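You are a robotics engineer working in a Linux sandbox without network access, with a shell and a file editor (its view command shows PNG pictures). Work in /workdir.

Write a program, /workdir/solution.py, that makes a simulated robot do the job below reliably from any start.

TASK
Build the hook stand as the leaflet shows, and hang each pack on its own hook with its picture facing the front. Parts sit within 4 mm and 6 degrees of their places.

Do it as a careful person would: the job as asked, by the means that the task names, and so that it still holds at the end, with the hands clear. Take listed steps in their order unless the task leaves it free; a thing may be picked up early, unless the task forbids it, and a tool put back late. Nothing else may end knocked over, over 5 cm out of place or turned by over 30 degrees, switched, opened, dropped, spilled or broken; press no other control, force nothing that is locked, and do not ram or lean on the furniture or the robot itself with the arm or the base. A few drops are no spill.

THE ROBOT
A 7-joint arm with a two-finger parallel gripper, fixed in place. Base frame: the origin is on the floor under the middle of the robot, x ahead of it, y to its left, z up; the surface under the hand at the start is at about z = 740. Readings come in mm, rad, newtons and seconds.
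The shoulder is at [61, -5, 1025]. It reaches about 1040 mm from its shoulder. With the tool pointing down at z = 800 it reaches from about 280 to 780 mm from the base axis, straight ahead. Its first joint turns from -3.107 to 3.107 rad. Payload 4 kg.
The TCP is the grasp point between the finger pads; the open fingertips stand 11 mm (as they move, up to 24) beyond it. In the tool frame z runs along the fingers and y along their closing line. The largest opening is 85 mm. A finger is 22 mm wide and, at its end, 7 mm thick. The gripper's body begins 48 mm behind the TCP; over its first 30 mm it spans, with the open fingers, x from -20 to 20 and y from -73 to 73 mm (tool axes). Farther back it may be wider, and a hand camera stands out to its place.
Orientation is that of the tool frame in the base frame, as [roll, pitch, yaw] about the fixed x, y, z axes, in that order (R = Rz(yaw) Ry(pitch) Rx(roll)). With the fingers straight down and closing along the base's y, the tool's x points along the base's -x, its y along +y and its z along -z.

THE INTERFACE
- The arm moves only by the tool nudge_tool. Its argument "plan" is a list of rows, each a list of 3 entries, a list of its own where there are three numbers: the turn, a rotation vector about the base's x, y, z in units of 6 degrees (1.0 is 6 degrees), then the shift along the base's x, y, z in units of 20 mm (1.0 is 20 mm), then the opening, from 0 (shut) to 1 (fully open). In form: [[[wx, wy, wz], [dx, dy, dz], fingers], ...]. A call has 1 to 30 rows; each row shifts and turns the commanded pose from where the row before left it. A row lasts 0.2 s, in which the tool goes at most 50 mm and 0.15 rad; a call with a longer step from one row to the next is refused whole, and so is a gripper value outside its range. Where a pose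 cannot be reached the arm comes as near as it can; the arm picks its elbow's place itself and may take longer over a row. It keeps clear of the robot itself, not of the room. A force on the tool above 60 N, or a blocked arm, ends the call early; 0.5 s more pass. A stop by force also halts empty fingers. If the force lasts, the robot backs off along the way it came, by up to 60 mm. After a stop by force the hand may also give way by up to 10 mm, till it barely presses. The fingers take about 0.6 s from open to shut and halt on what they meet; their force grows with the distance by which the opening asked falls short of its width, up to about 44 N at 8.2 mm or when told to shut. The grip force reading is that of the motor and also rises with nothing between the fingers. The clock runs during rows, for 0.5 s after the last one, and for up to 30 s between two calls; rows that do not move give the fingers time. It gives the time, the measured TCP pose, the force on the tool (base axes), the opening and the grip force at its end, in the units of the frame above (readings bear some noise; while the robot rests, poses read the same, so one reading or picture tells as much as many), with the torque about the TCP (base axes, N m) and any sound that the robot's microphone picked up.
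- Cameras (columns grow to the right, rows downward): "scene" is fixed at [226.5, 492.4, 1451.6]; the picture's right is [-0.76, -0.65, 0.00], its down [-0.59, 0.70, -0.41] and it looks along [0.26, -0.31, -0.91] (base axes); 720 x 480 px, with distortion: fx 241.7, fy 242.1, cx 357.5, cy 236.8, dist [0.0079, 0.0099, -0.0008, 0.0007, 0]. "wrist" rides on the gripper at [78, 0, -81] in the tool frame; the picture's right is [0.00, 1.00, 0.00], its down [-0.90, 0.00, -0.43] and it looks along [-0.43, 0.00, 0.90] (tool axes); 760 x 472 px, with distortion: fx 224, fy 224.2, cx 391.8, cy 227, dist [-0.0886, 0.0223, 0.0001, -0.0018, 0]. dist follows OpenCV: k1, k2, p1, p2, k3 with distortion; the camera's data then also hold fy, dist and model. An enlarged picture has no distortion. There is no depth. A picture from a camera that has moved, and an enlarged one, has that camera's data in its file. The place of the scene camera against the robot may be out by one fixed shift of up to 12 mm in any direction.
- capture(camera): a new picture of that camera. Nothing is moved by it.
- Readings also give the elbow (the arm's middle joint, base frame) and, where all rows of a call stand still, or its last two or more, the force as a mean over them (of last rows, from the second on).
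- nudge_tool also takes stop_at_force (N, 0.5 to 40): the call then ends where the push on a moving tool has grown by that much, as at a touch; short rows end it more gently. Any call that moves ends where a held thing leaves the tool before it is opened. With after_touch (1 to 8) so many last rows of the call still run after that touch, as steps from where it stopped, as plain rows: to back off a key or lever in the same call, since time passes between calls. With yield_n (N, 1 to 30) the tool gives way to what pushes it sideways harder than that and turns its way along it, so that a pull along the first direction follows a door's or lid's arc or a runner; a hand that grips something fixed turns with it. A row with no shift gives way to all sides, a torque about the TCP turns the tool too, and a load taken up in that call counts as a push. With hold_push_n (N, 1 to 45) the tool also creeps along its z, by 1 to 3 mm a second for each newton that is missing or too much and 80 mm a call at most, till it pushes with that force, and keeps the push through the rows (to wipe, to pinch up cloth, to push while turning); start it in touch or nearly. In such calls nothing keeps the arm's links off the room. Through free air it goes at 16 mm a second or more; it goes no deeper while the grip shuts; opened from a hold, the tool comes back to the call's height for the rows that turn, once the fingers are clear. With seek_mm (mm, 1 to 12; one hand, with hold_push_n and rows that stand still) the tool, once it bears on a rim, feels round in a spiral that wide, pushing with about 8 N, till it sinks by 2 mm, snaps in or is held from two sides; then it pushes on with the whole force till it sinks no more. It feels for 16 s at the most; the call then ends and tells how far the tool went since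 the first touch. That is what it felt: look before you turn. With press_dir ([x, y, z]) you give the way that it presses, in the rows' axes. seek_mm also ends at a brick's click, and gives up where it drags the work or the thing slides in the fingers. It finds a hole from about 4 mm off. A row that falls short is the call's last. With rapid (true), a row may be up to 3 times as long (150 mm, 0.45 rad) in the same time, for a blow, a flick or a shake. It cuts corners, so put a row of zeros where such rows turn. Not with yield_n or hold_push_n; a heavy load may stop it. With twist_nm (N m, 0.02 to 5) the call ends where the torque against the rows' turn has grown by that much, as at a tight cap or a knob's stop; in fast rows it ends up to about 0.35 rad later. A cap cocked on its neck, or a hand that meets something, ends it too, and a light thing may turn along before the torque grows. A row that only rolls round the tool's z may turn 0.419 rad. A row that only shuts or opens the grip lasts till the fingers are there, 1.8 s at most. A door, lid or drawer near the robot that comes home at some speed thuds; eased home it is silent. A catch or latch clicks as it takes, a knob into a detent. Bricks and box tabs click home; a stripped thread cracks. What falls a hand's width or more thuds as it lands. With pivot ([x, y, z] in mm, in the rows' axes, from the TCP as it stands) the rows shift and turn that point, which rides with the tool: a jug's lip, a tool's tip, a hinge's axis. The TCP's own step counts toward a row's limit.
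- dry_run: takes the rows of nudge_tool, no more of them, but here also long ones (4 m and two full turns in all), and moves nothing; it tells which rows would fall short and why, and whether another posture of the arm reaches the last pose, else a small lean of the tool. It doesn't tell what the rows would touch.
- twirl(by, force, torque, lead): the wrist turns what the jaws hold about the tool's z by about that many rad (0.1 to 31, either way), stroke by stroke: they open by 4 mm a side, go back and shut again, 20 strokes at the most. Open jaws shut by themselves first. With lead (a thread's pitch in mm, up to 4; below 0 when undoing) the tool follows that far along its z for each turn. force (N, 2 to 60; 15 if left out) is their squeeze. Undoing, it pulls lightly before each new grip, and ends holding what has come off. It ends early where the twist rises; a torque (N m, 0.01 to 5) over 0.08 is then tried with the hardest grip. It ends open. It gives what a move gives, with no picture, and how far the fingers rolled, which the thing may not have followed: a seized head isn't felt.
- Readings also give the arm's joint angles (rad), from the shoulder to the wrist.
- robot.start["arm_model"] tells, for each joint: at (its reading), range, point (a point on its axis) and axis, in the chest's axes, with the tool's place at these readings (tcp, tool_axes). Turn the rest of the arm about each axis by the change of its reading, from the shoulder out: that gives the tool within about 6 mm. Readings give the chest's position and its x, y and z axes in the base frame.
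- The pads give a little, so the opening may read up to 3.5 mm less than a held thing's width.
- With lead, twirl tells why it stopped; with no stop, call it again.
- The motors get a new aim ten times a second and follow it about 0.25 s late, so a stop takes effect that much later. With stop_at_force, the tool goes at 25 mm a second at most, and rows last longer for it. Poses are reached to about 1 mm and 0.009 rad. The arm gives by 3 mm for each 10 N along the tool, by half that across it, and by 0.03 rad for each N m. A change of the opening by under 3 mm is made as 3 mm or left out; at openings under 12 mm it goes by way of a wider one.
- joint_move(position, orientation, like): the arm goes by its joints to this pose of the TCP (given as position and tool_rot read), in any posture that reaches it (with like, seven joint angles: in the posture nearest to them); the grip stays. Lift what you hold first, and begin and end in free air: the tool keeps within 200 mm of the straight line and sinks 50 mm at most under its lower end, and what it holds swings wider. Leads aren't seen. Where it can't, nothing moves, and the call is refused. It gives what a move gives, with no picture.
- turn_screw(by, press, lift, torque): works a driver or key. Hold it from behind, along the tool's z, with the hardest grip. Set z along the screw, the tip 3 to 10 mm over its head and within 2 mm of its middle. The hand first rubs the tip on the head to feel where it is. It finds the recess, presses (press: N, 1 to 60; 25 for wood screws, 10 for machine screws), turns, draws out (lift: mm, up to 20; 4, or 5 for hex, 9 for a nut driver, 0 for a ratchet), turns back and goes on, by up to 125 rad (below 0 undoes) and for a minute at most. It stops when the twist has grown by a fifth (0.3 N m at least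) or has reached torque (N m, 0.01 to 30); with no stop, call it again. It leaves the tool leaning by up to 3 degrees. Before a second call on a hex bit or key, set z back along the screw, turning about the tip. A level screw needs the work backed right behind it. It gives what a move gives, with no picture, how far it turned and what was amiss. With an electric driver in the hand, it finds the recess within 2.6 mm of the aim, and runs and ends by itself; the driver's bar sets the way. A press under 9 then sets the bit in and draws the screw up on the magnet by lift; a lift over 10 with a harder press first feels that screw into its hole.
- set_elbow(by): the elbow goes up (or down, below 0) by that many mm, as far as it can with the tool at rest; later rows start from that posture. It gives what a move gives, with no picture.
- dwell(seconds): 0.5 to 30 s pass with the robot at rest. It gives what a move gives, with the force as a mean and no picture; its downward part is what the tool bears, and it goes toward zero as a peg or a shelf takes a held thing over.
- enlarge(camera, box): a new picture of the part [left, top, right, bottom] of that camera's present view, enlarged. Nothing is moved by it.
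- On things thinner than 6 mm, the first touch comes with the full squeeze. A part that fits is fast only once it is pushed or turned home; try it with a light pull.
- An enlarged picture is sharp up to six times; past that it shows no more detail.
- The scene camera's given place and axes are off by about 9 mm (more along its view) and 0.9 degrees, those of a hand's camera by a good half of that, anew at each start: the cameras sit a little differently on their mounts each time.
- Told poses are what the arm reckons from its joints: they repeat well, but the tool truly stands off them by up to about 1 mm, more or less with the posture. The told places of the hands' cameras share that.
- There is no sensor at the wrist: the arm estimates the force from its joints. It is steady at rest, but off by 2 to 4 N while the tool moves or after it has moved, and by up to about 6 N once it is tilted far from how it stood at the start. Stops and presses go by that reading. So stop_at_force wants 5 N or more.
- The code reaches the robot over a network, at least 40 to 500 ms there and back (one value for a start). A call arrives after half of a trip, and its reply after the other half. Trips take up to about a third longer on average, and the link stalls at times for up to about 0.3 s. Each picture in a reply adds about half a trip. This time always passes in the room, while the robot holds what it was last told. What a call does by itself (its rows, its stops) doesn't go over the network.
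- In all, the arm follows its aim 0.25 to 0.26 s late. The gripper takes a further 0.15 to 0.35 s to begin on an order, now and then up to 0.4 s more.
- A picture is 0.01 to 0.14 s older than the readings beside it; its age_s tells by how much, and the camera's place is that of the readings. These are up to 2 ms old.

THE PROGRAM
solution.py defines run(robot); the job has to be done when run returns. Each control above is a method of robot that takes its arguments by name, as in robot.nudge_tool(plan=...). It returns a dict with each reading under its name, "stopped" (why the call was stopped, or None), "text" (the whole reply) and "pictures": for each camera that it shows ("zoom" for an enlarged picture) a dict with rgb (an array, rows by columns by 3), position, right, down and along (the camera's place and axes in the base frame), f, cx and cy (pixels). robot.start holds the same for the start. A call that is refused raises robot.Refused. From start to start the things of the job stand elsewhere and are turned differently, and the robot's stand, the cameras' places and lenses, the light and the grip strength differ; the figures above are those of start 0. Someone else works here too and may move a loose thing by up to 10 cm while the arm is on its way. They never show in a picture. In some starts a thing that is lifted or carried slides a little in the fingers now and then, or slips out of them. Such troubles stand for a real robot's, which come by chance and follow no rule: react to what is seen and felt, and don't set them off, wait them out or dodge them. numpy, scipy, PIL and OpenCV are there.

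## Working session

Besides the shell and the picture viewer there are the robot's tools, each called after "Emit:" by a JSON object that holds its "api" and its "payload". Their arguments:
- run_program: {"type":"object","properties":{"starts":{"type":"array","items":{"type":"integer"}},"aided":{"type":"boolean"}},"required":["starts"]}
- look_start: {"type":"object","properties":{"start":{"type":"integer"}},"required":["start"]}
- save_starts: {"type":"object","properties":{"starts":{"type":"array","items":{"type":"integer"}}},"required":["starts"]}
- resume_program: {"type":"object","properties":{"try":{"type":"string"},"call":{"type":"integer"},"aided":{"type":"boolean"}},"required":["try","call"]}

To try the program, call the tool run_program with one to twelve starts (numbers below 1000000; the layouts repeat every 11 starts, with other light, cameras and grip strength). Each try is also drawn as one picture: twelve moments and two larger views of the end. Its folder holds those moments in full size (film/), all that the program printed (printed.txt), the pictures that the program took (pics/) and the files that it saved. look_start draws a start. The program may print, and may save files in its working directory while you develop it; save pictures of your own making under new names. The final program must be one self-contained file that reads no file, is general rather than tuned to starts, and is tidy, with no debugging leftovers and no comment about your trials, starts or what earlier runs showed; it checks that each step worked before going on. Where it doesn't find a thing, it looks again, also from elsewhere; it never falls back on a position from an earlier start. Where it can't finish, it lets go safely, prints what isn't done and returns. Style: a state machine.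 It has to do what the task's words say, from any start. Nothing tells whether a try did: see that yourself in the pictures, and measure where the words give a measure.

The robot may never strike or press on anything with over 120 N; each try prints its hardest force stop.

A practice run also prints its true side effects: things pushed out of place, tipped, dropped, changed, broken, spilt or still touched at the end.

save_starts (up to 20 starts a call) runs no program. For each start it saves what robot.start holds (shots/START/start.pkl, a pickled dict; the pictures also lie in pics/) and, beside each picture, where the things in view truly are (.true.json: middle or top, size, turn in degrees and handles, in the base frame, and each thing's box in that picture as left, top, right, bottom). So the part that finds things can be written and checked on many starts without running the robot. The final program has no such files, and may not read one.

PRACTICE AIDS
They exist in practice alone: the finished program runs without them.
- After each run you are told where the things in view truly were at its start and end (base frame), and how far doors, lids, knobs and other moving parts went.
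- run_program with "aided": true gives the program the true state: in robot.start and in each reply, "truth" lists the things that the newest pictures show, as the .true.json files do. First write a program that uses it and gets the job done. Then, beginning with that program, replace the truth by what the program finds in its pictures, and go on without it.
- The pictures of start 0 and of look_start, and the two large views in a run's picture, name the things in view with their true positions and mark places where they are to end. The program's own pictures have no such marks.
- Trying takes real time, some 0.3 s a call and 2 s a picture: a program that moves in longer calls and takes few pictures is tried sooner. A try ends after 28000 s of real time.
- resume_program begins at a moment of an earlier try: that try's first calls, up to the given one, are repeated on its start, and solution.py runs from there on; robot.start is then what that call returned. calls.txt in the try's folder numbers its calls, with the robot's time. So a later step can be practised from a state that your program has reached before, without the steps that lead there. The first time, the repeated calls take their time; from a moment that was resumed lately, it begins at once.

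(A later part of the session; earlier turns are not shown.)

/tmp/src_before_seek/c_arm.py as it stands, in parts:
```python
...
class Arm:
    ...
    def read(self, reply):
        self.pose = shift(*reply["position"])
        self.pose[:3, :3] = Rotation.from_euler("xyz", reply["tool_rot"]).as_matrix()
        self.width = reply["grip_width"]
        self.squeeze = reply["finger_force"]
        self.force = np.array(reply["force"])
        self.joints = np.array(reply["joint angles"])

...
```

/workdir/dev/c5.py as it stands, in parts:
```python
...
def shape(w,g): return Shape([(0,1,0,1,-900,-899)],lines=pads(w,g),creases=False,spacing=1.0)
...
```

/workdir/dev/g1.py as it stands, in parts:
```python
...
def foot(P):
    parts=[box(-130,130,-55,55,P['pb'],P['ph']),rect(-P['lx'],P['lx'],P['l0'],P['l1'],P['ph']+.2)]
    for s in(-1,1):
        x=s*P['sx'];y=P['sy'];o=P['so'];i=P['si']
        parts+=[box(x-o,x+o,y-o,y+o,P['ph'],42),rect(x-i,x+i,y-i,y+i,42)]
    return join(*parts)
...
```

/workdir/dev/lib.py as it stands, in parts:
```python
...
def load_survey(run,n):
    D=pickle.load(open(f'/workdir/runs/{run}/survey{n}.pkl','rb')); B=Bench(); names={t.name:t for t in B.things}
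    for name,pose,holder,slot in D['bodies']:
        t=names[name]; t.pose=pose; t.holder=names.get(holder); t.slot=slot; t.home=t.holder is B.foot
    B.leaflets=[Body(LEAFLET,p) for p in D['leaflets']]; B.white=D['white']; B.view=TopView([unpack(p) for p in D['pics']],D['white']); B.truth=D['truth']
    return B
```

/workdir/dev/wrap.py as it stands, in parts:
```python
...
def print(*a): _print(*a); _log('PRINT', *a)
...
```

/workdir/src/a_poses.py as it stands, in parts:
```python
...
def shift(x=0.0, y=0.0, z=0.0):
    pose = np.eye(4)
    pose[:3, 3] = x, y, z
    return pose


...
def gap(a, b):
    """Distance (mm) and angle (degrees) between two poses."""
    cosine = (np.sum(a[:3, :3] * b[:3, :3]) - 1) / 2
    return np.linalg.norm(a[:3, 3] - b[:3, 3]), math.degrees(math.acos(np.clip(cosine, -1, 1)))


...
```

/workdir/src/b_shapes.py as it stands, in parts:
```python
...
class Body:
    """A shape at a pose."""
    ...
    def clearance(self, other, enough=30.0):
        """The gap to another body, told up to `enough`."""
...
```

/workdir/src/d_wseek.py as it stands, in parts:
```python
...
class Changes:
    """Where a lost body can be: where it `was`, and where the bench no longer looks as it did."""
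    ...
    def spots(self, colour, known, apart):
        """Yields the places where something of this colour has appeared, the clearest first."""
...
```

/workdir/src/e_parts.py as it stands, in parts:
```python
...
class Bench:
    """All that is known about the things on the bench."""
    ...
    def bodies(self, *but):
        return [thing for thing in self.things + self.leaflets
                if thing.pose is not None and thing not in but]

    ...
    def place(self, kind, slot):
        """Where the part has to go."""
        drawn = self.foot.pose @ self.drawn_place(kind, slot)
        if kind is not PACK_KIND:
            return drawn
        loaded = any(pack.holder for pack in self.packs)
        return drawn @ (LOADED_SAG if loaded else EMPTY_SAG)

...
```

```bash
cd /workdir; python3 dev/brief.py 033 | grep -v -E 'cpu|heard: thud|PRINT CARRY|SET_DOWN.*#' | cut -c1-170 | head -120
```

```text
===== 033_start57
[CALIBRATE]  #1 t2 nudge n7 gNone p[ 521. -62.1 1129.8] F[-0.6 -0.2 -0.9] w85.1 f0.1 dq1.44 e-10 
[INSERT post 2] PRINT FORCED post 2 in insertion at 0.11
[INSERT post 2]  #56 t122 nudge n10 g14.0 p[522. 434.6 927.8] F[-1.4 0.3 0.7] w0.0 f24.6 dq0.45 e49 stopped in row 4: the force on the tool changed by as much as was aske
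[INSERT post 2] PRINT INSERT: the post 2 has left the fingers
[SEEK post 2]  seek20 post 2 spot [519.6 436.9 840. ] n3 r0.88 at [520. 436.8 827.1] tilt 180 [([520.0, 437.0, 827.0], 0)]
[INSERT crossbar] PRINT FORCED crossbar in insertion at 0.37
[INSERT crossbar]  #92 t217 nudge n7 g14.0 p[434.7 514.2 926.6] F[-1.7 -1. 0.6] w0.0 f22.4 dq0.34 e61 stopped in row 4: the force on the tool changed by as much as was as
[INSERT crossbar] PRINT INSERT: the crossbar has left the fingers
[SEEK crossbar]  seek29 crossbar spot [447.5 519.4 890. ] n3 None [([434.0, 513.0, 894.0], 0)]
[SEEK crossbar]  seek30 crossbar spot [549.3 433. 890. ] n3 None [([434.0, 513.0, 894.0], 0)]
[SEEK crossbar] PRINT SEEK: the crossbar is nowhere to be seen
[SEEK crossbar]  seek31 crossbar spot [446.9 518.2 890. ] n3 None [([434.0, 513.0, 894.0], 0)]
[SEEK crossbar]  seek32 crossbar spot [604.1 514.6 890. ] n3 None [([434.0, 513.0, 894.0], 0)]
[SEEK crossbar] PRINT SEEK: the crossbar is nowhere to be seen
[SEEK crossbar]  seek33 crossbar spot [447.5 519.2 890. ] n3 None [([434.0, 513.0, 894.0], 0)]
[SEEK crossbar]  seek34 crossbar spot [580.2 559.5 890. ] n3 None [([434.0, 513.0, 894.0], 0)]
[SEEK crossbar] PRINT SEEK: the crossbar is nowhere to be seen
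[SEEK crossbar]  seek35 crossbar spot [446.8 521. 890. ] n3 None [([434.0, 513.0, 894.0], 0)]
[SEEK crossbar]  seek36 crossbar spot [608.3 543.3 890. ] n3 None [([434.0, 513.0, 894.0], 0)]
[SEEK crossbar]  seek37 crossbar spot [493.5 722.6 890. ] n2 None [([434.0, 513.0, 894.0], 0)]
[SEEK crossbar]  #177 t666 nudge n24 gNone p[ 288.6 440.9 1122.6] F[-0.8 -2.1 0.9] w85.1 f0.0 dq1.68 e34 
[SEEK crossbar]  #178 t667 set_e n0 gNone p[ 288.6 441.4 1122.6] F[-0.8 -1.9 -0.5] w85.1 f0.1 dq1.56 e34 
[SEEK crossbar]  seek38 crossbar spot [347. 613. 890.] n3 None [([434.0, 513.0, 894.0], 0)]
[SEEK crossbar] PRINT SEEK: the crossbar is nowhere to be seen
[SEEK crossbar]  seek39 crossbar spot [446.7 518.4 890. ] n3 None [([434.0, 513.0, 894.0], 0)]
[SEEK crossbar]  seek40 crossbar spot [527.8 676.9 840. ] n3 None [([434.0, 513.0, 894.0], 0)]
[SEEK crossbar]  seek41 crossbar spot [616.3 525. 890. ] n3 None [([434.0, 513.0, 894.0], 0)]
[SEEK crossbar] PRINT SEEK: the crossbar is nowhere to be seen
[REVIEW purple pack]  m42 post 2 r0.36 v176 f1025 d[-2.8 -4.6 2.9] [ 1.9 -2.3 1.5] err[-5.1 -1.6 3. ] tilt 3.1/0 yaw -41/48
[REVIEW purple pack]  m43 post 2 r0.26 v209 f855 d[ 0.5 -1.1 -3.6] [ 0.2 0.4 -0.4] err[-0.3 -1.2 -3.5] tilt 0.5/0 yaw -43/48
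[REVIEW purple pack]  m44 post 2 r0.29 v212 f826 d[-0.8 -0.8 -3.2] [ 0.2 -0.7 0. ] err[-1. -0.1 -3.1] tilt 0.8/0 yaw -42/48
[REVIEW purple pack] PRINT REVIEW: the post 2 is not as it was put
[SEEK post 2]  seek45 post 2 spot [519.9 437.2 800. ] n3 None [([520.0, 437.0, 827.0], 0)]
[SEEK post 2]  seek46 post 2 spot [283.4 390.6 748. ] n3 None [([348.0, 589.0, 827.0], 0)]
[SEEK post 2]  seek47 post 2 spot [680.4 382.1 775. ] n3 None [([520.0, 437.0, 827.0], 0)]
[SEEK post 2]  seek48 post 2 spot [439.5 656.7 890. ] n3 None [([348.0, 589.0, 827.0], 0)]
[SEEK post 2] PRINT SEEK: the post 2 is nowhere to be seen
[SEEK post 2]  seek49 post 2 spot [287.3 380.7 748. ] n3 None [([348.0, 589.0, 827.0], 0)]
[SEEK post 2]  seek50 post 2 spot [519.7 437.7 800. ] n3 None [([520.0, 437.0, 827.0], 0)]
[SEEK post 2]  seek51 post 2 spot [197.5 469.4 760. ] n3 None [([348.0, 589.0, 827.0], 0)]
[SEEK post 2]  seek52 post 2 spot [673.9 384.1 775. ] n3 None [([520.0, 437.0, 827.0], 0)]
[SEEK post 2] PRINT SEEK: the post 2 is nowhere to be seen
[SEEK post 2]  seek53 post 2 spot [289.8 378.9 748. ] n3 None [([348.0, 589.0, 827.0], 0)]
[SEEK post 2]  seek54 post 2 spot [519.9 437.4 800. ] n3 None [([520.0, 437.0, 827.0], 0)]
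[SEEK post 2]  seek55 post 2 spot [187.1 477.1 748. ] n3 None [([348.0, 589.0, 827.0], 0)]
[SEEK post 2]  seek56 post 2 spot [673.3 381.6 775. ] n3 None [([520.0, 437.0, 827.0], 0)]
[SEEK post 2] PRINT SEEK: the post 2 is nowhere to be seen
[SEEK post 2]  seek57 post 2 spot [292. 376.8 748. ] n3 None [([348.0, 589.0, 827.0], 0)]
[SEEK post 2]  seek58 post 2 spot [520.1 437.7 800. ] n3 None [([520.0, 437.0, 827.0], 0)]
[SEEK post 2]  seek59 post 2 spot [183.3 480. 760. ] n3 None [([348.0, 589.0, 827.0], 0)]
[SEEK post 2]  seek60 post 2 spot [675.1 383.3 775. ] n3 None [([520.0, 437.0, 827.0], 0)]
[SEEK post 2] PRINT SEEK: the post 2 is nowhere to be seen
[SEEK post 2]  seek61 post 2 spot [519.7 436.9 800. ] n3 None [([520.0, 437.0, 827.0], 0)]
[SEEK post 2]  seek62 post 2 spot [682.2 375.2 775. ] n3 None [([520.0, 437.0, 827.0], 0)]
[SEEK post 2]  seek63 post 2 spot [622.4 588.4 800. ] n2 None [([520.0, 437.0, 827.0], 0)]
[SEEK post 2]  seek64 post 2 spot [845.9 21.4 748. ] n2 None [([520.0, 437.0, 827.0], 0)]
[SEEK post 2] PRINT SEEK: the post 2 is nowhere to be seen
[REVIEW purple pack]  m65 post 1 r0.61 v183 f978 d[3.7 4.6 3.5] [-0.1 1.9 -1. ] err[5.2 1.1 3.5] tilt 1.9/0 yaw -42/48
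[REVIEW purple pack]  m66 post 1 r0.33 v208 f886 d[ 1. 0.4 -11.2] [-1.2 2. 1. ] err[ 0.4 -0.3 -11.2] tilt 2.3/0 yaw -40/48
[REVIEW purple pack]  m67 post 1 r0.30 v197 f847 d[-0. -0.9 -2.6] [-0.2 0.1 -0. ] err[-1.2 -0.5 -2.6] tilt 0.2/0 yaw -41/48
[REVIEW purple pack] PRINT REVIEW: the post 1 is not as it was put
[SEEK post 1]  seek68 post 1 spot [517.4 436.9 800. ] n3 None [([520.0, 437.0, 827.0], 0)]
[SEEK post 1]  seek69 post 1 spot [346.7 585. 800. ] n3 None [([348.0, 589.0, 827.0], 0)]
[SEEK post 1]  seek70 post 1 spot [284.2 388.8 748. ] n3 None [([348.0, 589.0, 827.0], 0)]
[SEEK post 1]  seek71 post 1 spot [673. 370. 775.] n3 None [([520.0, 437.0, 827.0], 0)]
[SEEK post 1] PRINT SEEK: the post 1 is nowhere to be seen
[SEEK post 1]  seek72 post 1 spot [519.6 436.6 800. ] n3 None [([520.0, 437.0, 827.0], 0)]
[SEEK post 1]  seek73 post 1 spot [347.5 589. 800. ] n3 None [([348.0, 589.0, 827.0], 0)]
[SEEK post 1]  seek74 post 1 spot [675.9 361.6 775. ] n3 None [([520.0, 437.0, 827.0], 0)]
[SEEK post 1]  seek75 post 1 spot [402.1 779.8 775. ] n2 None [([348.0, 589.0, 827.0], 0)]
[SEEK post 1] PRINT SEEK: the post 1 is nowhere to be seen
[SEEK post 1]  seek76 post 1 spot [519.7 437.1 800. ] n3 None [([520.0, 437.0, 827.0], 0)]
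[SEEK post 1]  seek77 post 1 spot [349.5 591. 800. ] n3 None [([348.0, 589.0, 827.0], 0)]
[SEEK post 1]  seek78 post 1 spot [672.4 368.6 775. ] n2 None [([520.0, 437.0, 827.0], 0)]
[SEEK post 1]  seek79 post 1 spot [279.2 395.6 748. ] n3 None [([348.0, 589.0, 827.0], 0)]
[SEEK post 1] PRINT SEEK: the post 1 is nowhere to be seen
[SEEK post 1]  seek80 post 1 spot [291.7 379. 748. ] n3 None [([348.0, 589.0, 827.0], 0)]
[SEEK post 1]  seek81 post 1 spot [519.7 436.7 800. ] n3 None [([520.0, 437.0, 827.0], 0)]
[SEEK post 1]  seek82 post 1 spot [347. 588.9 800. ] n3 None [([348.0, 589.0, 827.0], 0)]
[SEEK post 1]  seek83 post 1 spot [671. 373.6 775. ] n3 None [([520.0, 437.0, 827.0], 0)]
[SEEK post 1] PRINT SEEK: the post 1 is nowhere to be seen
[SEEK post 1]  seek84 post 1 spot [291.9 379.1 748. ] n3 None [([348.0, 589.0, 827.0], 0)]
[SEEK post 1]  seek85 post 1 spot [519.8 437.4 800. ] n3 None [([520.0, 437.0, 827.0], 0)]
[SEEK post 1]  seek86 post 1 spot [347.6 589.3 800. ] n3 None [([348.0, 589.0, 827.0], 0)]
[SEEK post 1]  seek87 post 1 spot [672.2 372.9 775. ] n3 None [([520.0, 437.0, 827.0], 0)]
[SEEK post 1] PRINT SEEK: the post 1 is nowhere to be seen
[PARK] PRINT Not in place: post 1, post 2, crossbar, hook 1, hook 2, hook 3, blue pack, green pack, purple pack
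END ba(-206,-8,52 y182 t0) cr(-0,35,154 y0 t0) dr(-190,-58,52 y-15 t0) ja(-186,76,52 y-5 t0) lo(252,-99,31 y268 t1) lo(253,-41,31 y268 t1) lo(255,17,31 y268 t1) sq(-115,3
===== 033_start58
[CARRY post 2] PRINT FORCED post 2 at 0.92 from [336.7 536.5 893.9]
[SEEK post 2]  seek21 post 2 spot [338.2 539. 800. ] n3 r0.85 at [337.9 537. 827.3] tilt 180 [([338.0, 537.0, 827.0], 0)]
[INSERT crossbar] PRINT FORCED crossbar in insertion at 0.00
[INSERT crossbar]  #108 t238 nudge n9 g14.0 p[432.8 471.8 926.6] F[-0.6 -0.1 -0.1] w0.0 f17.5 dq0.13 e78 stopped in row 6: the force on the tool changed by as much as was
[INSERT crossbar] PRINT INSERT: the crossbar has left the fingers
[SEEK crossbar]  seek30 crossbar spot [436.8 481.4 890. ] n3 None [([432.0, 471.0, 894.0], 0)]
[SEEK crossbar]  seek31 crossbar spot [537.4 679.2 840. ] n3 None [([432.0, 471.0, 894.0], 0)]
[SEEK crossbar]  seek32 crossbar spot [643.7 527.9 890. ] n3 None [([432.0, 471.0, 894.0], 0)]
[SEEK crossbar]  seek33 crossbar spot [549.3 407. 890. ] n3 None [([432.0, 471.0, 894.0], 0)]
[SEEK crossbar] PRINT SEEK: the crossbar is nowhere to be seen
[SEEK crossbar]  seek34 crossbar spot [437.7 480.3 890. ] n3 None [([432.0, 471.0, 894.0], 0)]
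[SEEK crossbar]  seek35 crossbar spot [617.9 558.2 890. ] n3 None [([432.0, 471.0, 894.0], 0)]
[SEEK crossbar]  seek36 crossbar spot [550.7 406.7 890. ] n3 None [([432.0, 471.0, 894.0], 0)]
[SEEK crossbar]  seek37 crossbar spot [ 53.7 661.8 760. ] n3 None [([432.0, 471.0, 894.0], 0)]
[SEEK crossbar] PRINT SEEK: the crossbar is nowhere to be seen
[SEEK crossbar]  seek38 crossbar spot [437.8 479.7 890. ] n3 None [([432.0, 471.0, 894.0], 0)]
[SEEK crossbar]  seek39 crossbar spot [613. 553.3 890. ] n3 None [([432.0, 471.0, 894.0], 0)]
[SEEK crossbar]  #199 t730 nudge n30 gNone p[ 447. 278.8 1131.5] F[-1. -1.5 -2.7] w85.3 f0.1 dq1.34 e58 
[SEEK crossbar]  #200 t732 nudge n6 gNone p[ 427.6 275.9 1128. ] F[-1.2 -0.3 -0.8] w85.3 f0.0 dq2.01 e37 
[SEEK crossbar]  #201 t734 set_e n0 gNone p[ 427.9 275.5 1127.9] F[-1.2 0.3 -1.1] w85.3 f0.0 dq2.22 e37 
[SEEK crossbar]  seek40 crossbar spot [550.8 406.5 890. ] n3 None [([432.0, 471.0, 894.0], 0)]
[SEEK crossbar]  #203 t768 nudge n9 gNone p[ 319.4 480.8 1124.7] F[ 0.3 0.3 -1.4] w85.3 f0.1 dq1.21 e69 
[SEEK crossbar]  seek41 crossbar spot [337. 568.3 840. ] n3 None [([432.0, 471.0, 894.0], 0)]
[SEEK crossbar] PRINT SEEK: the crossbar is nowhere to be seen
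[SEEK crossbar]  seek42 crossbar spot [436.8 480.8 890. ] n3 None [([432.0, 471.0, 894.0], 0)]
[SEEK crossbar]  seek43 crossbar spot [600.1 587.7 800. ] n2 None [([432.0, 471.0, 894.0], 0)]
[SEEK crossbar]  seek44 crossbar spot [495.9 720.1 840. ] n3 None [([432.0, 471.0, 894.0], 0)]
[SEEK crossbar]  seek45 crossbar spot [549.5 407.3 890. ] n3 None [([432.0, 471.0, 894.0], 0)]
[SEEK crossbar] PRINT SEEK: the crossbar is nowhere to be seen
[SEEK crossbar]  seek46 crossbar spot [437.2 480.7 890. ] n3 None [([432.0, 471.0, 894.0], 0)]
```

```bash
cd /workdir; export OMP_NUM_THREADS=1; ls runs/033_start57/survey*; ls runs/033_start57/pics | head -3; cat > dev/d13.py <<'E'
exec(open('/workdir/dev/lib.py').read())
B=Bench(); B.foot.pose=shift(400,500,740)
for step in B.steps:
    for k,p in enumerate(step): p.slot=k; p.pose=B.place(p.kind,k); p.holder=B.foot; p.home=True
for p in B.parts: print(p.name,[(o.name,round(p.clearance(o),1)) for o in B.bodies(p) if p.clearance(o)<1])
E
python3 dev/d13.py
```

```text
runs/033_start57/survey117.pkl
runs/033_start57/survey136.pkl
runs/033_start57/survey155.pkl
runs/033_start57/survey16.pkl
runs/033_start57/survey185.pkl
runs/033_start57/survey211.pkl
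runs/033_start57/survey226.pkl
runs/033_start57/survey264.pkl
runs/033_start57/survey305.pkl
runs/033_start57/survey347.pkl
runs/033_start57/survey389.pkl
runs/033_start57/survey425.pkl
runs/033_start57/survey440.pkl
runs/033_start57/survey480.pkl
runs/033_start57/survey517.pkl
runs/033_start57/survey554.pkl
runs/033_start57/survey595.pkl
runs/033_start57/survey62.pkl
runs/033_start57/survey636.pkl
runs/033_start57/survey98.pkl
000_scene.json
000_scene.png
000_wrist.json
post 1 [('foot', np.float64(0.5)), ('crossbar', np.float64(-5.7))]
post 2 [('foot', np.float64(0.5)), ('crossbar', np.float64(-5.7))]
crossbar [('post 1', np.float64(-5.7)), ('post 2', np.float64(-5.7)), ('hook 1', np.float64(0.0)), ('hook 2', np.float64(0.0)), ('hook 3', np.float64(0.0))]
hook 1 [('crossbar', np.float64(0.0)), ('blue pack', np.float64(0.1))]
hook 2 [('crossbar', np.float64(0.0)), ('green pack', np.float64(-0.3))]
hook 3 [('crossbar', np.float64(0.0)), ('purple pack', np.float64(-0.3))]
blue pack [('hook 1', np.float64(0.1))]
green pack [('hook 2', np.float64(-0.3))]
purple pack [('hook 3', np.float64(-0.3))]
```

View /workdir/runs/033_start57/s029.jpg

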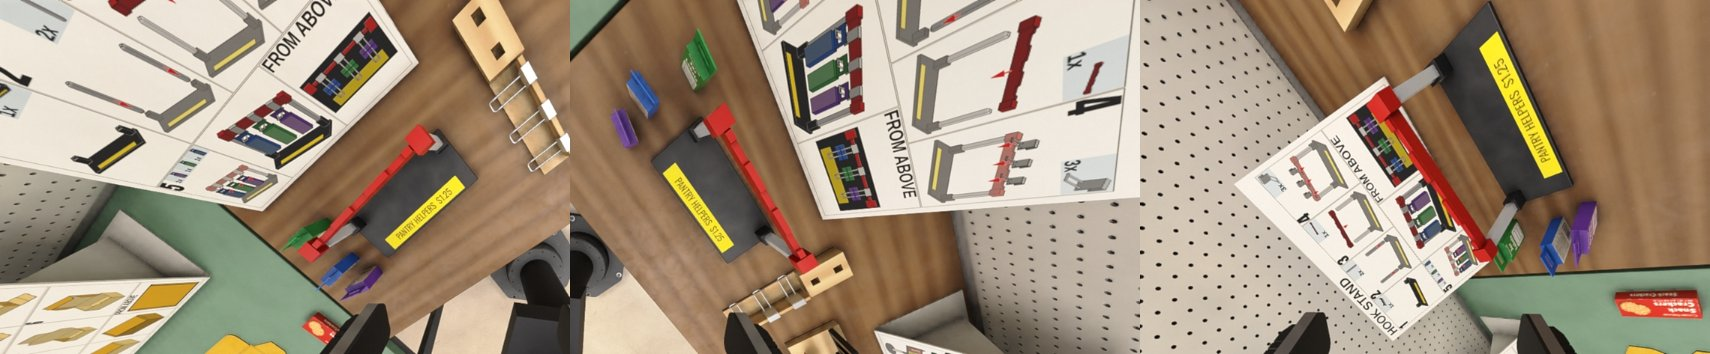

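```bash
cd /workdir; export OMP_NUM_THREADS=1; cat > dev/d14.py <<'E'
exec(open('/workdir/dev/lib.py').read())
import re
KEY={'po': 'post', 'cr': 'crossbar', 'bl': 'bag clip', 'gr': 'jar label', 'pu': 'sachet', 'ho': 'loop hook'}
def cases():
    for d in sorted(glob.glob('/workdir/runs/0[23]*')):
        run=d.split('/')[-1]; ns=sorted(int(f.split('survey')[-1][:-4]) for f in glob.glob(d+'/survey*.pkl'))
        if len(ns)<2: continue
        first=None; seen=set()
        for n in ns:
            try: B=load_survey(run,n)
            except Exception as e: break
            lost=[p for p in B.parts if p.pose is None]
            if first is None or (not lost and not any(p.holder is B.foot for p in B.parts) and gap(B.foot.pose,first.foot.pose)[0]>10): first=B; continue
            for p in lost[:1]:
                T=[t for t in B.truth or [] if KEY[p.name[:2]] in t['name'] and all(np.linalg.norm(o.middle-t['centre'])>12 for o in B.parts if o.pose is not None and o.kind is p.kind)]
                if len(T)!=1 or len(lost)>1: continue
                key=(p.name,tuple((np.array(T[0]['centre'])//15).tolist()))
                if key in seen: continue
                seen.add(key); yield run,n,B,first,p,np.array(T[0]['centre'])
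if __name__=='__main__':
  for run,n,B,first,p,c in cases():
    was=Body(p.shape,[q for q in first.parts if q.name==p.name][0].pose)
    ch=Changes(B.view,first.view,was); known=[o for o in B.parts if o.pose is not None]
    S=list(itertools.islice(ch.spots(p.colour,known,p.shape.radius),8))
    D=[math.dist(s[:2],c[:2]) for s in S]; rank=next((i for i,(x,s) in enumerate(zip(D,S)) if x<0.9*p.shape.radius and abs(s[2]-c[2])<1.2*p.shape.radius),None)
    print(run,n,p.name,c,'rank',rank,'of',len(S),'' if rank is None else f'd {D[rank]:.0f} dz {S[rank][2]-c[2]:.0f}',flush=True)
E
python3 dev/d14.py > /tmp/spots_old.txt 2>&1; cat /tmp/spots_old.txt | cut -c1-120
```

```text
021_start10 32 post 1 [330. 591. 747.] rank 0 of 8 d 4 dz 1
021_start10 292 blue pack [466. 354. 761.] rank 0 of 4 d 20 dz 14
021_start8 162 purple pack [102. 686. 792.] rank 0 of 1 d 4 dz 8
021_start9 104 post 2 [479. 531. 815.] rank 0 of 8 d 1 dz -15
021_start9 134 post 2 [416. 650. 747.] rank 0 of 8 d 18 dz 1
022_start9 102 crossbar [318. 499. 761.] rank 0 of 4 d 29 dz 14
024_start34 96 crossbar [367. 513. 755.] rank 0 of 5 d 3 dz -7
024_start34 268 purple pack [172. 577. 792.] rank 0 of 1 d 1 dz 8
024_start37 175 purple pack [111. 717. 792.] rank 0 of 3 d 6 dz 8
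024_start39 27 post 1 [592. 302. 823.] rank 0 of 2 d 3 dz -23
030_start39 29 post 1 [606. 213. 764.] rank 0 of 3 d 19 dz 11
030_start39 95 crossbar [243. 468. 752.] rank 0 of 2 d 31 dz 8
030_start39 139 hook 3 [585. 359. 778.] rank 0 of 8 d 1 dz -30
030_start39 163 hook 3 [584. 361. 778.] rank 1 of 8 d 3 dz -30
030_start39 196 hook 3 [549. 346. 778.] rank 0 of 8 d 1 dz -30
030_start39 453 hook 3 [546. 344. 778.] rank 0 of 8 d 2 dz -30
030_start41 48 post 2 [436. 537. 815.] rank 0 of 3 d 1 dz -40
030_start41 94 crossbar [142. 538. 752.] rank 0 of 4 d 20 dz 8
030_start41 180 hook 1 [300. 426. 752.] rank 0 of 8 d 14 dz 8
030_start41 277 blue pack [ 92. 753. 763.] rank 0 of 3 d 14 dz -15
032_start53 81 post 2 [534. 469. 845.] rank 0 of 4 d 4 dz -5
032_start53 128 crossbar [348. 556. 763.] rank 0 of 2 d 42 dz -3
032_start53 214 hook 1 [607. 585. 752.] rank 0 of 8 d 15 dz 8
032_start53 238 hook 1 [643. 451. 752.] rank 0 of 8 d 15 dz 8
032_start53 298 hook 1 [259. 355. 752.] rank 0 of 8 d 16 dz 8
032_start53 327 hook 1 [313. 418. 771.] rank 0 of 8 d 10 dz -23
032_start54 110 post 1 [273. 547. 758.] rank 0 of 8 d 4 dz 2
032_start54 177 crossbar [206. 389. 752.] rank 0 of 3 d 23 dz 8
032_start54 199 crossbar [186. 355. 752.] rank 0 of 5 d 27 dz -4
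032_start54 254 green pack [150. 497. 751.] rank None of 0 
032_start54 323 hook 3 [539. 354. 752.] rank 0 of 8 d 14 dz 8
032_start54 428 hook 3 [419. 413. 761.] rank 0 of 8 d 7 dz -1
032_start54 488 hook 3 [482. 368. 752.] rank 0 of 8 d 15 dz 8
032_start54 577 green pack [270. 409. 792.] rank 0 of 3 d 1 dz 8
032_start55 34 post 1 [344. 512. 747.] rank 0 of 8 d 7 dz 1
032_start55 123 hook 3 [368. 398. 789.] rank 0 of 8 d 1 dz -29
032_start55 348 purple pack [162. 464. 756.] rank 0 of 1 d 40 dz 4
032_start56 120 hook 3 [458. 357. 754.] rank 0 of 8 d 9 dz 21
032_start56 145 hook 3 [417. 226. 748.] rank 0 of 8 d 17 dz 12
033_start57 62 post 2 [520. 437. 827.] rank 0 of 3 d 0 dz 13
033_start57 98 crossbar [434. 513. 894.] rank 0 of 2 d 15 dz -4
033_start58 77 post 2 [338. 537. 827.] rank 0 of 5 d 2 dz -27
033_start58 114 crossbar [432. 471. 894.] rank 0 of 5 d 12 dz -4
033_start59 77 crossbar [400. 500. 894.] rank 0 of 3 d 22 dz -4
033_start60 38 post 1 [428. 476. 827.] rank 0 of 4 d 1 dz 13
033_start60 93 crossbar [367. 573. 894.] rank 0 of 2 d 20 dz -4
```

```bash
cd /workdir && wc -l src/*.py && cat dev/mk.sh && cat dev/ed.py && cat dev/wrap.py
```

```text
   109 src/a_poses.py
   208 src/b_shapes.py
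   120 src/c_arm.py
   366 src/d_vision.py
   131 src/d_wseek.py
   335 src/e_parts.py
   458 src/f_planner.py
   628 src/g_job.py
  2355 total
#!/bin/bash
cd /workdir; cat src/*.py dev/wrap.py | sed "s/__FORCED__/${1:-0}/; s/__INSERT__/${2:-0}/" > solution.py; python3 -m py_compile solution.py; awk 'length>100{print FILENAME": "FNR}' src/*.py
def sub(path, old, new):
    s=open(path).read(); assert s.count(old)==1,(path,old,s.count(old)); open(path,'w').write(s.replace(old,new))
def between(path,a,b):
    s=open(path).read(); i=s.index(a); return s[i:s.index(b,i)]
A,B_,C_,V,W,P,F,J=['/workdir/src/'+n+'.py' for n in 'a_poses b_shapes c_arm d_vision d_wseek e_parts f_planner g_job'.split()]


# ======================= development wrapper =======================
import pickle, time, traceback, os
np.set_printoptions(precision=1, suppress=True, linewidth=200)
_LOG = open('log.txt', 'w'); _N = [0]; _TRUTH = {}
_print = print
def _log(*a): _print(*a, file=_LOG, flush=True)
def print(*a): _print(*a); _log('PRINT', *a)
class _Spy:
    def __init__(s, r): s.r = r; s.start = r.start; s.Refused = r.Refused; s.n = 0; s.t = 0
    def __getattr__(s, name):
        def call(**k):
            rep = getattr(s.r, name)(**k); s.n += 1
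            if rep.get('truth'): _TRUTH['t'] = rep['truth']
            if 'position' in rep and name != 'enlarge':
                s.t = rep['time_s']
                T = shift(*rep['position']); T[:3, :3] = Rotation.from_euler('xyz', rep['tool_rot']).as_matrix()
                snd = [l for l in rep['text'].split('\n') if 'sound' in l.lower() or 'hear' in l.lower()]
                _log(f"   #{s.n} t{s.t:.0f} {name[:5]} n{len(k.get('plan', []))} g{k.get('stop_at_force')} p{np.array(rep['position'])} F{np.array(rep['force'])} w{rep['grip_width']} f{rep['finger_force']} dq{np.abs(np.array(rep['joint angles']) - posture(T)[0]).max():.2f} e{ease(T):.0f}", rep['stopped'] or '', *snd)
            return rep
        return call
def _overlay(pic, body, others):
    im = pic.rgb[:, :, ::-1].copy()
    for u in [u for o in outlines(body, [pic], others, 3000) for u in o.pixels]: cv2.circle(im, (int(round(u[0] * 8)), int(round(u[1] * 8))), 7, (255, 255, 0), -1, 8, 3)
    return im
_WIDE = [0]; _wide = Camera.wide
def _w(self):
    p = _wide(self); _WIDE[0] = p.focal; return p
Camera.wide = _w
_measure = Job.measure
def _m(self, thing, frame, freedom, picture, *a):
    f = _measure(self, thing, frame, freedom, picture, *a); _N[0] += 1
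    d = inverse(thing.pose) @ f.pose
    _log(f" {'w' if abs(picture.focal - _WIDE[0]) < 0.01 else 'm'}{_N[0]} {thing.name} r{f.rating:.2f} v{f.on_view:.0f} f{picture.focal:.0f} d{d[:3, 3]} {np.degrees(rotation_between(np.eye(4), d))} at{f.middle}")
    tr = None
    if _TRUTH.get('t'):
        key = {'po': 'post', 'cr': 'crossbar', 'fo': 'foot', 'bl': 'bag clip', 'gr': 'jar label', 'pu': 'sachet', 'ho': 'hook block' if 'block' in thing.name else 'loop hook'}[thing.name[:2]]
        c = sorted([t for t in _TRUTH['t'] if key in t['name']], key=lambda t: np.linalg.norm(f.middle - t['centre']))
        if c:
            tr = c[0]; e = f.middle - tr['centre']
            if abs(picture.focal - _WIDE[0]) > 0.01 or np.abs(e).max() > 5: _log(f"      err{e} tilt {math.degrees(math.acos(min(1, abs(f.pose[2, 2])))):.1f}/{tr['tilt']} yaw {heading(f.pose):.0f}/{tr['yaw']:.0f}")
    others = self.bench.bodies(thing)
    if abs(picture.focal - _WIDE[0]) > 0.01 or f.rating < 0.66:
        cv2.imwrite(f'm{_N[0]:03d}.jpg', _overlay(picture, f, others), [1, 85])
    names = {id(v): k for k, v in globals().items() if isinstance(v, Shape)}
    if not hasattr(picture, 'tag'):
        picture.tag = _N[0]; cv2.imwrite(f'p{_N[0]:03d}.jpg', picture.rgb[:, :, ::-1], [1, 97])
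    pickle.dump(dict(pic=picture.tag, pose=picture.pose, focal=picture.focal, centre=picture.centre, tool=picture.hand[0].pose, width=self.arm.width, name=thing.name, shape=names[id(thing.shape)], guess=thing.pose, found=f.pose, rating=f.rating, frame=frame, freedom=freedom, white=self.bench.white, truth=tr, others=[(names[id(o.shape)], o.pose) for o in others]), open(f'm{_N[0]:03d}.pkl', 'wb'))
    return f
Job.measure = _m
_identify = identify
def identify(part, spot, pictures, others, changes):
    f = _identify(part, spot, pictures, others, changes); _N[0] += 1
    key = {'po': 'post', 'cr': 'crossbar', 'bl': 'bag clip', 'gr': 'jar label', 'pu': 'sachet', 'ho': 'loop hook'}[part.name[:2]]
    tr = sorted([t for t in _TRUTH.get('t', []) if key in t['name']], key=lambda t: np.linalg.norm(spot - t['centre']))[:1]
    _log(f' seek{_N[0]} {part.name} spot {spot} n{len(pictures)}', f and f'r{f.rating:.2f} at {f.middle} tilt {math.degrees(math.acos(np.clip(f.pose[2, 2], -1, 1))):.0f}', [(t['centre'], t['tilt']) for t in tr])
    cv2.imwrite(f's{_N[0]:03d}.jpg', np.hstack([cv2.resize(_overlay(p, f, others) if f else p.rgb[:, :, ::-1], (570, 354)) for p in pictures]), [1, 85])
    return f
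_front = faces_front
def faces_front(*a):
    v = _front(*a); _log(' facing', a[0].name, v); return v
def _wrap(name):
    fn = getattr(Job, name)
    def w(self):
        t0 = time.process_time()
        _log(name.upper(), self.part.name if self.part else '')
        r = fn(self)
        if name == 'choose' and r is State.PUSH: _log('  plan push slot None', self.part.name, self.plan.start[:3, 3], self.plan.end[:3, 3], self.plan.start[:3, 2])
        if name == 'choose' and r in (State.APPROACH, State.CARRY):
            g = self.plan.grasp
            _log(f'  plan {self.part.name} slot {self.plan.slot} lean {math.degrees(math.acos(min(1, abs(g.pose[2, 2])))):.0f} cost {g.cost} w{g.width} open {self.plan.take}/{self.plan.leave}', '' if self.plan.spot is None else f'spot {self.plan.spot[:3, 3]} up {self.plan.spot[2, :3]}')
        if name == 'park' and _TRUTH.get('t'):
            self.camera.wide()
        if name in ('park', 'survey') and _TRUTH.get('t'):
            _log('   TRUE', [(t['name'][:9], [int(v) for v in t['centre']], int(t['yaw']), t['tilt']) for t in _TRUTH['t'] if any(k in t['name'] for k in ('post', 'bar', 'loop', 'pack', 'foot'))])
        if name == 'calibrate': _log('  place', self.camera.place[:3, 3])
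        if name == 'survey':
            _log('  ', [(getattr(b, 'name', 'leaflet'), b.middle.round().tolist(), round(heading(b.pose))) for b in self.bench.bodies() if not getattr(b, 'holder', None)])
            pickle.dump(dict(white=self.view.white, pics=[dict(rgb=cv2.imencode('.jpg', p.rgb, [1, 97])[1], pose=p.pose, focal=p.focal, centre=p.centre, tool=p.hand[0].pose, width=self.arm.width) for p in self.view.pictures], bodies=[(b.name, b.pose, b.holder and b.holder.name, b.slot) for b in (self.bench.foot, self.bench.block, *self.bench.parts)], leaflets=[l.pose for l in self.bench.leaflets], truth=_TRUTH.get('t')), open(f'survey{self.robot.n}.pkl', 'wb'))
        if time.process_time() - t0 > 4: _log(f'  cpu {time.process_time() - t0:.1f}')
        return r
    setattr(Job, name, w)
for _s in State:
    if _s is not State.DONE: _wrap(_s.name.lower())
_FORCED = __FORCED__
_DROPS = {}
_travel = Job.travel
def _t(self, target, watch=False):
    if self.load and watch and _DROPS.get(self.part.name, 2) < 1 and self.plan.slot is not None:
        share = _DROPS.pop(self.part.name); paths = self.paths_to(target)
        if paths:
            path = subdivide([self.arm.aim] + paths[0][1:] + paths[1][1:] + paths[2][1:], 35, 7.5); k = max(1, int(len(path) * share))
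            a = self.arm; ask = a.opening; rows = []; chunk = [a.aim] + path[:k + 2]
            for i, (p, q) in enumerate(zip(chunk, chunk[1:])):
                a.opening = ask if i < k - 1 else self.plan.grasp.width + 8; rows.append(a._row(p, q))
            rows += [a._row(chunk[-1], chunk[-1])] * 4
            if len(rows) > 30: self.robot.nudge_tool(plan=rows[:-30][:30])
            a._read(self.robot.nudge_tool(plan=rows[-30:])); a.aim = a.pose.copy(); a.set_opening(ask)
            print(f'FORCED {self.part.name} at {share:.2f} from {carry(a.pose @ self.load.pose, self.part.shape.middle)}'); self.go([])
    return _travel(self, target, watch)
Job.travel = _t
_go = Job.go
def _g(self, poses, **o):
    if self.load and o.get('step') == 6 and o.get('settle') == 3 and _DROPS.get(self.part.name, 0) >= 1:
        share = _DROPS.pop(self.part.name) - 1; a = self.arm; ask = a.opening
        path = subdivide([a.aim] + list(poses), 2, 2); a.move(path[:max(1, int(len(path) * share))], step=6, guard=o['guard'])
        a.set_opening(self.plan.grasp.width + 8); a.set_opening(self.plan.grasp.width + 8); a.set_opening(ask)
        print(f'FORCED {self.part.name} in insertion at {share:.2f}')
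    return _go(self, poses, **o)
Job.go = _g
def run(robot):
    rng = np.random.default_rng(int(abs(robot.start['position'][1]) * 10 + robot.start['pictures']['wrist']['rgb'][::50, ::50].sum()))
    for names in [('post 1', 'post 2'), ('crossbar',), ('hook 1', 'hook 2', 'hook 3'), ('blue pack', 'green pack', 'purple pack')]:
        if rng.uniform() < _FORCED: _DROPS[names[rng.integers(len(names))]] = rng.uniform(0.05, 0.95) if rng.uniform() > __INSERT__ else rng.uniform(1, 1.6)
    try: Job(_Spy(robot)).run()
    except Exception: _log(traceback.format_exc()); raise
```

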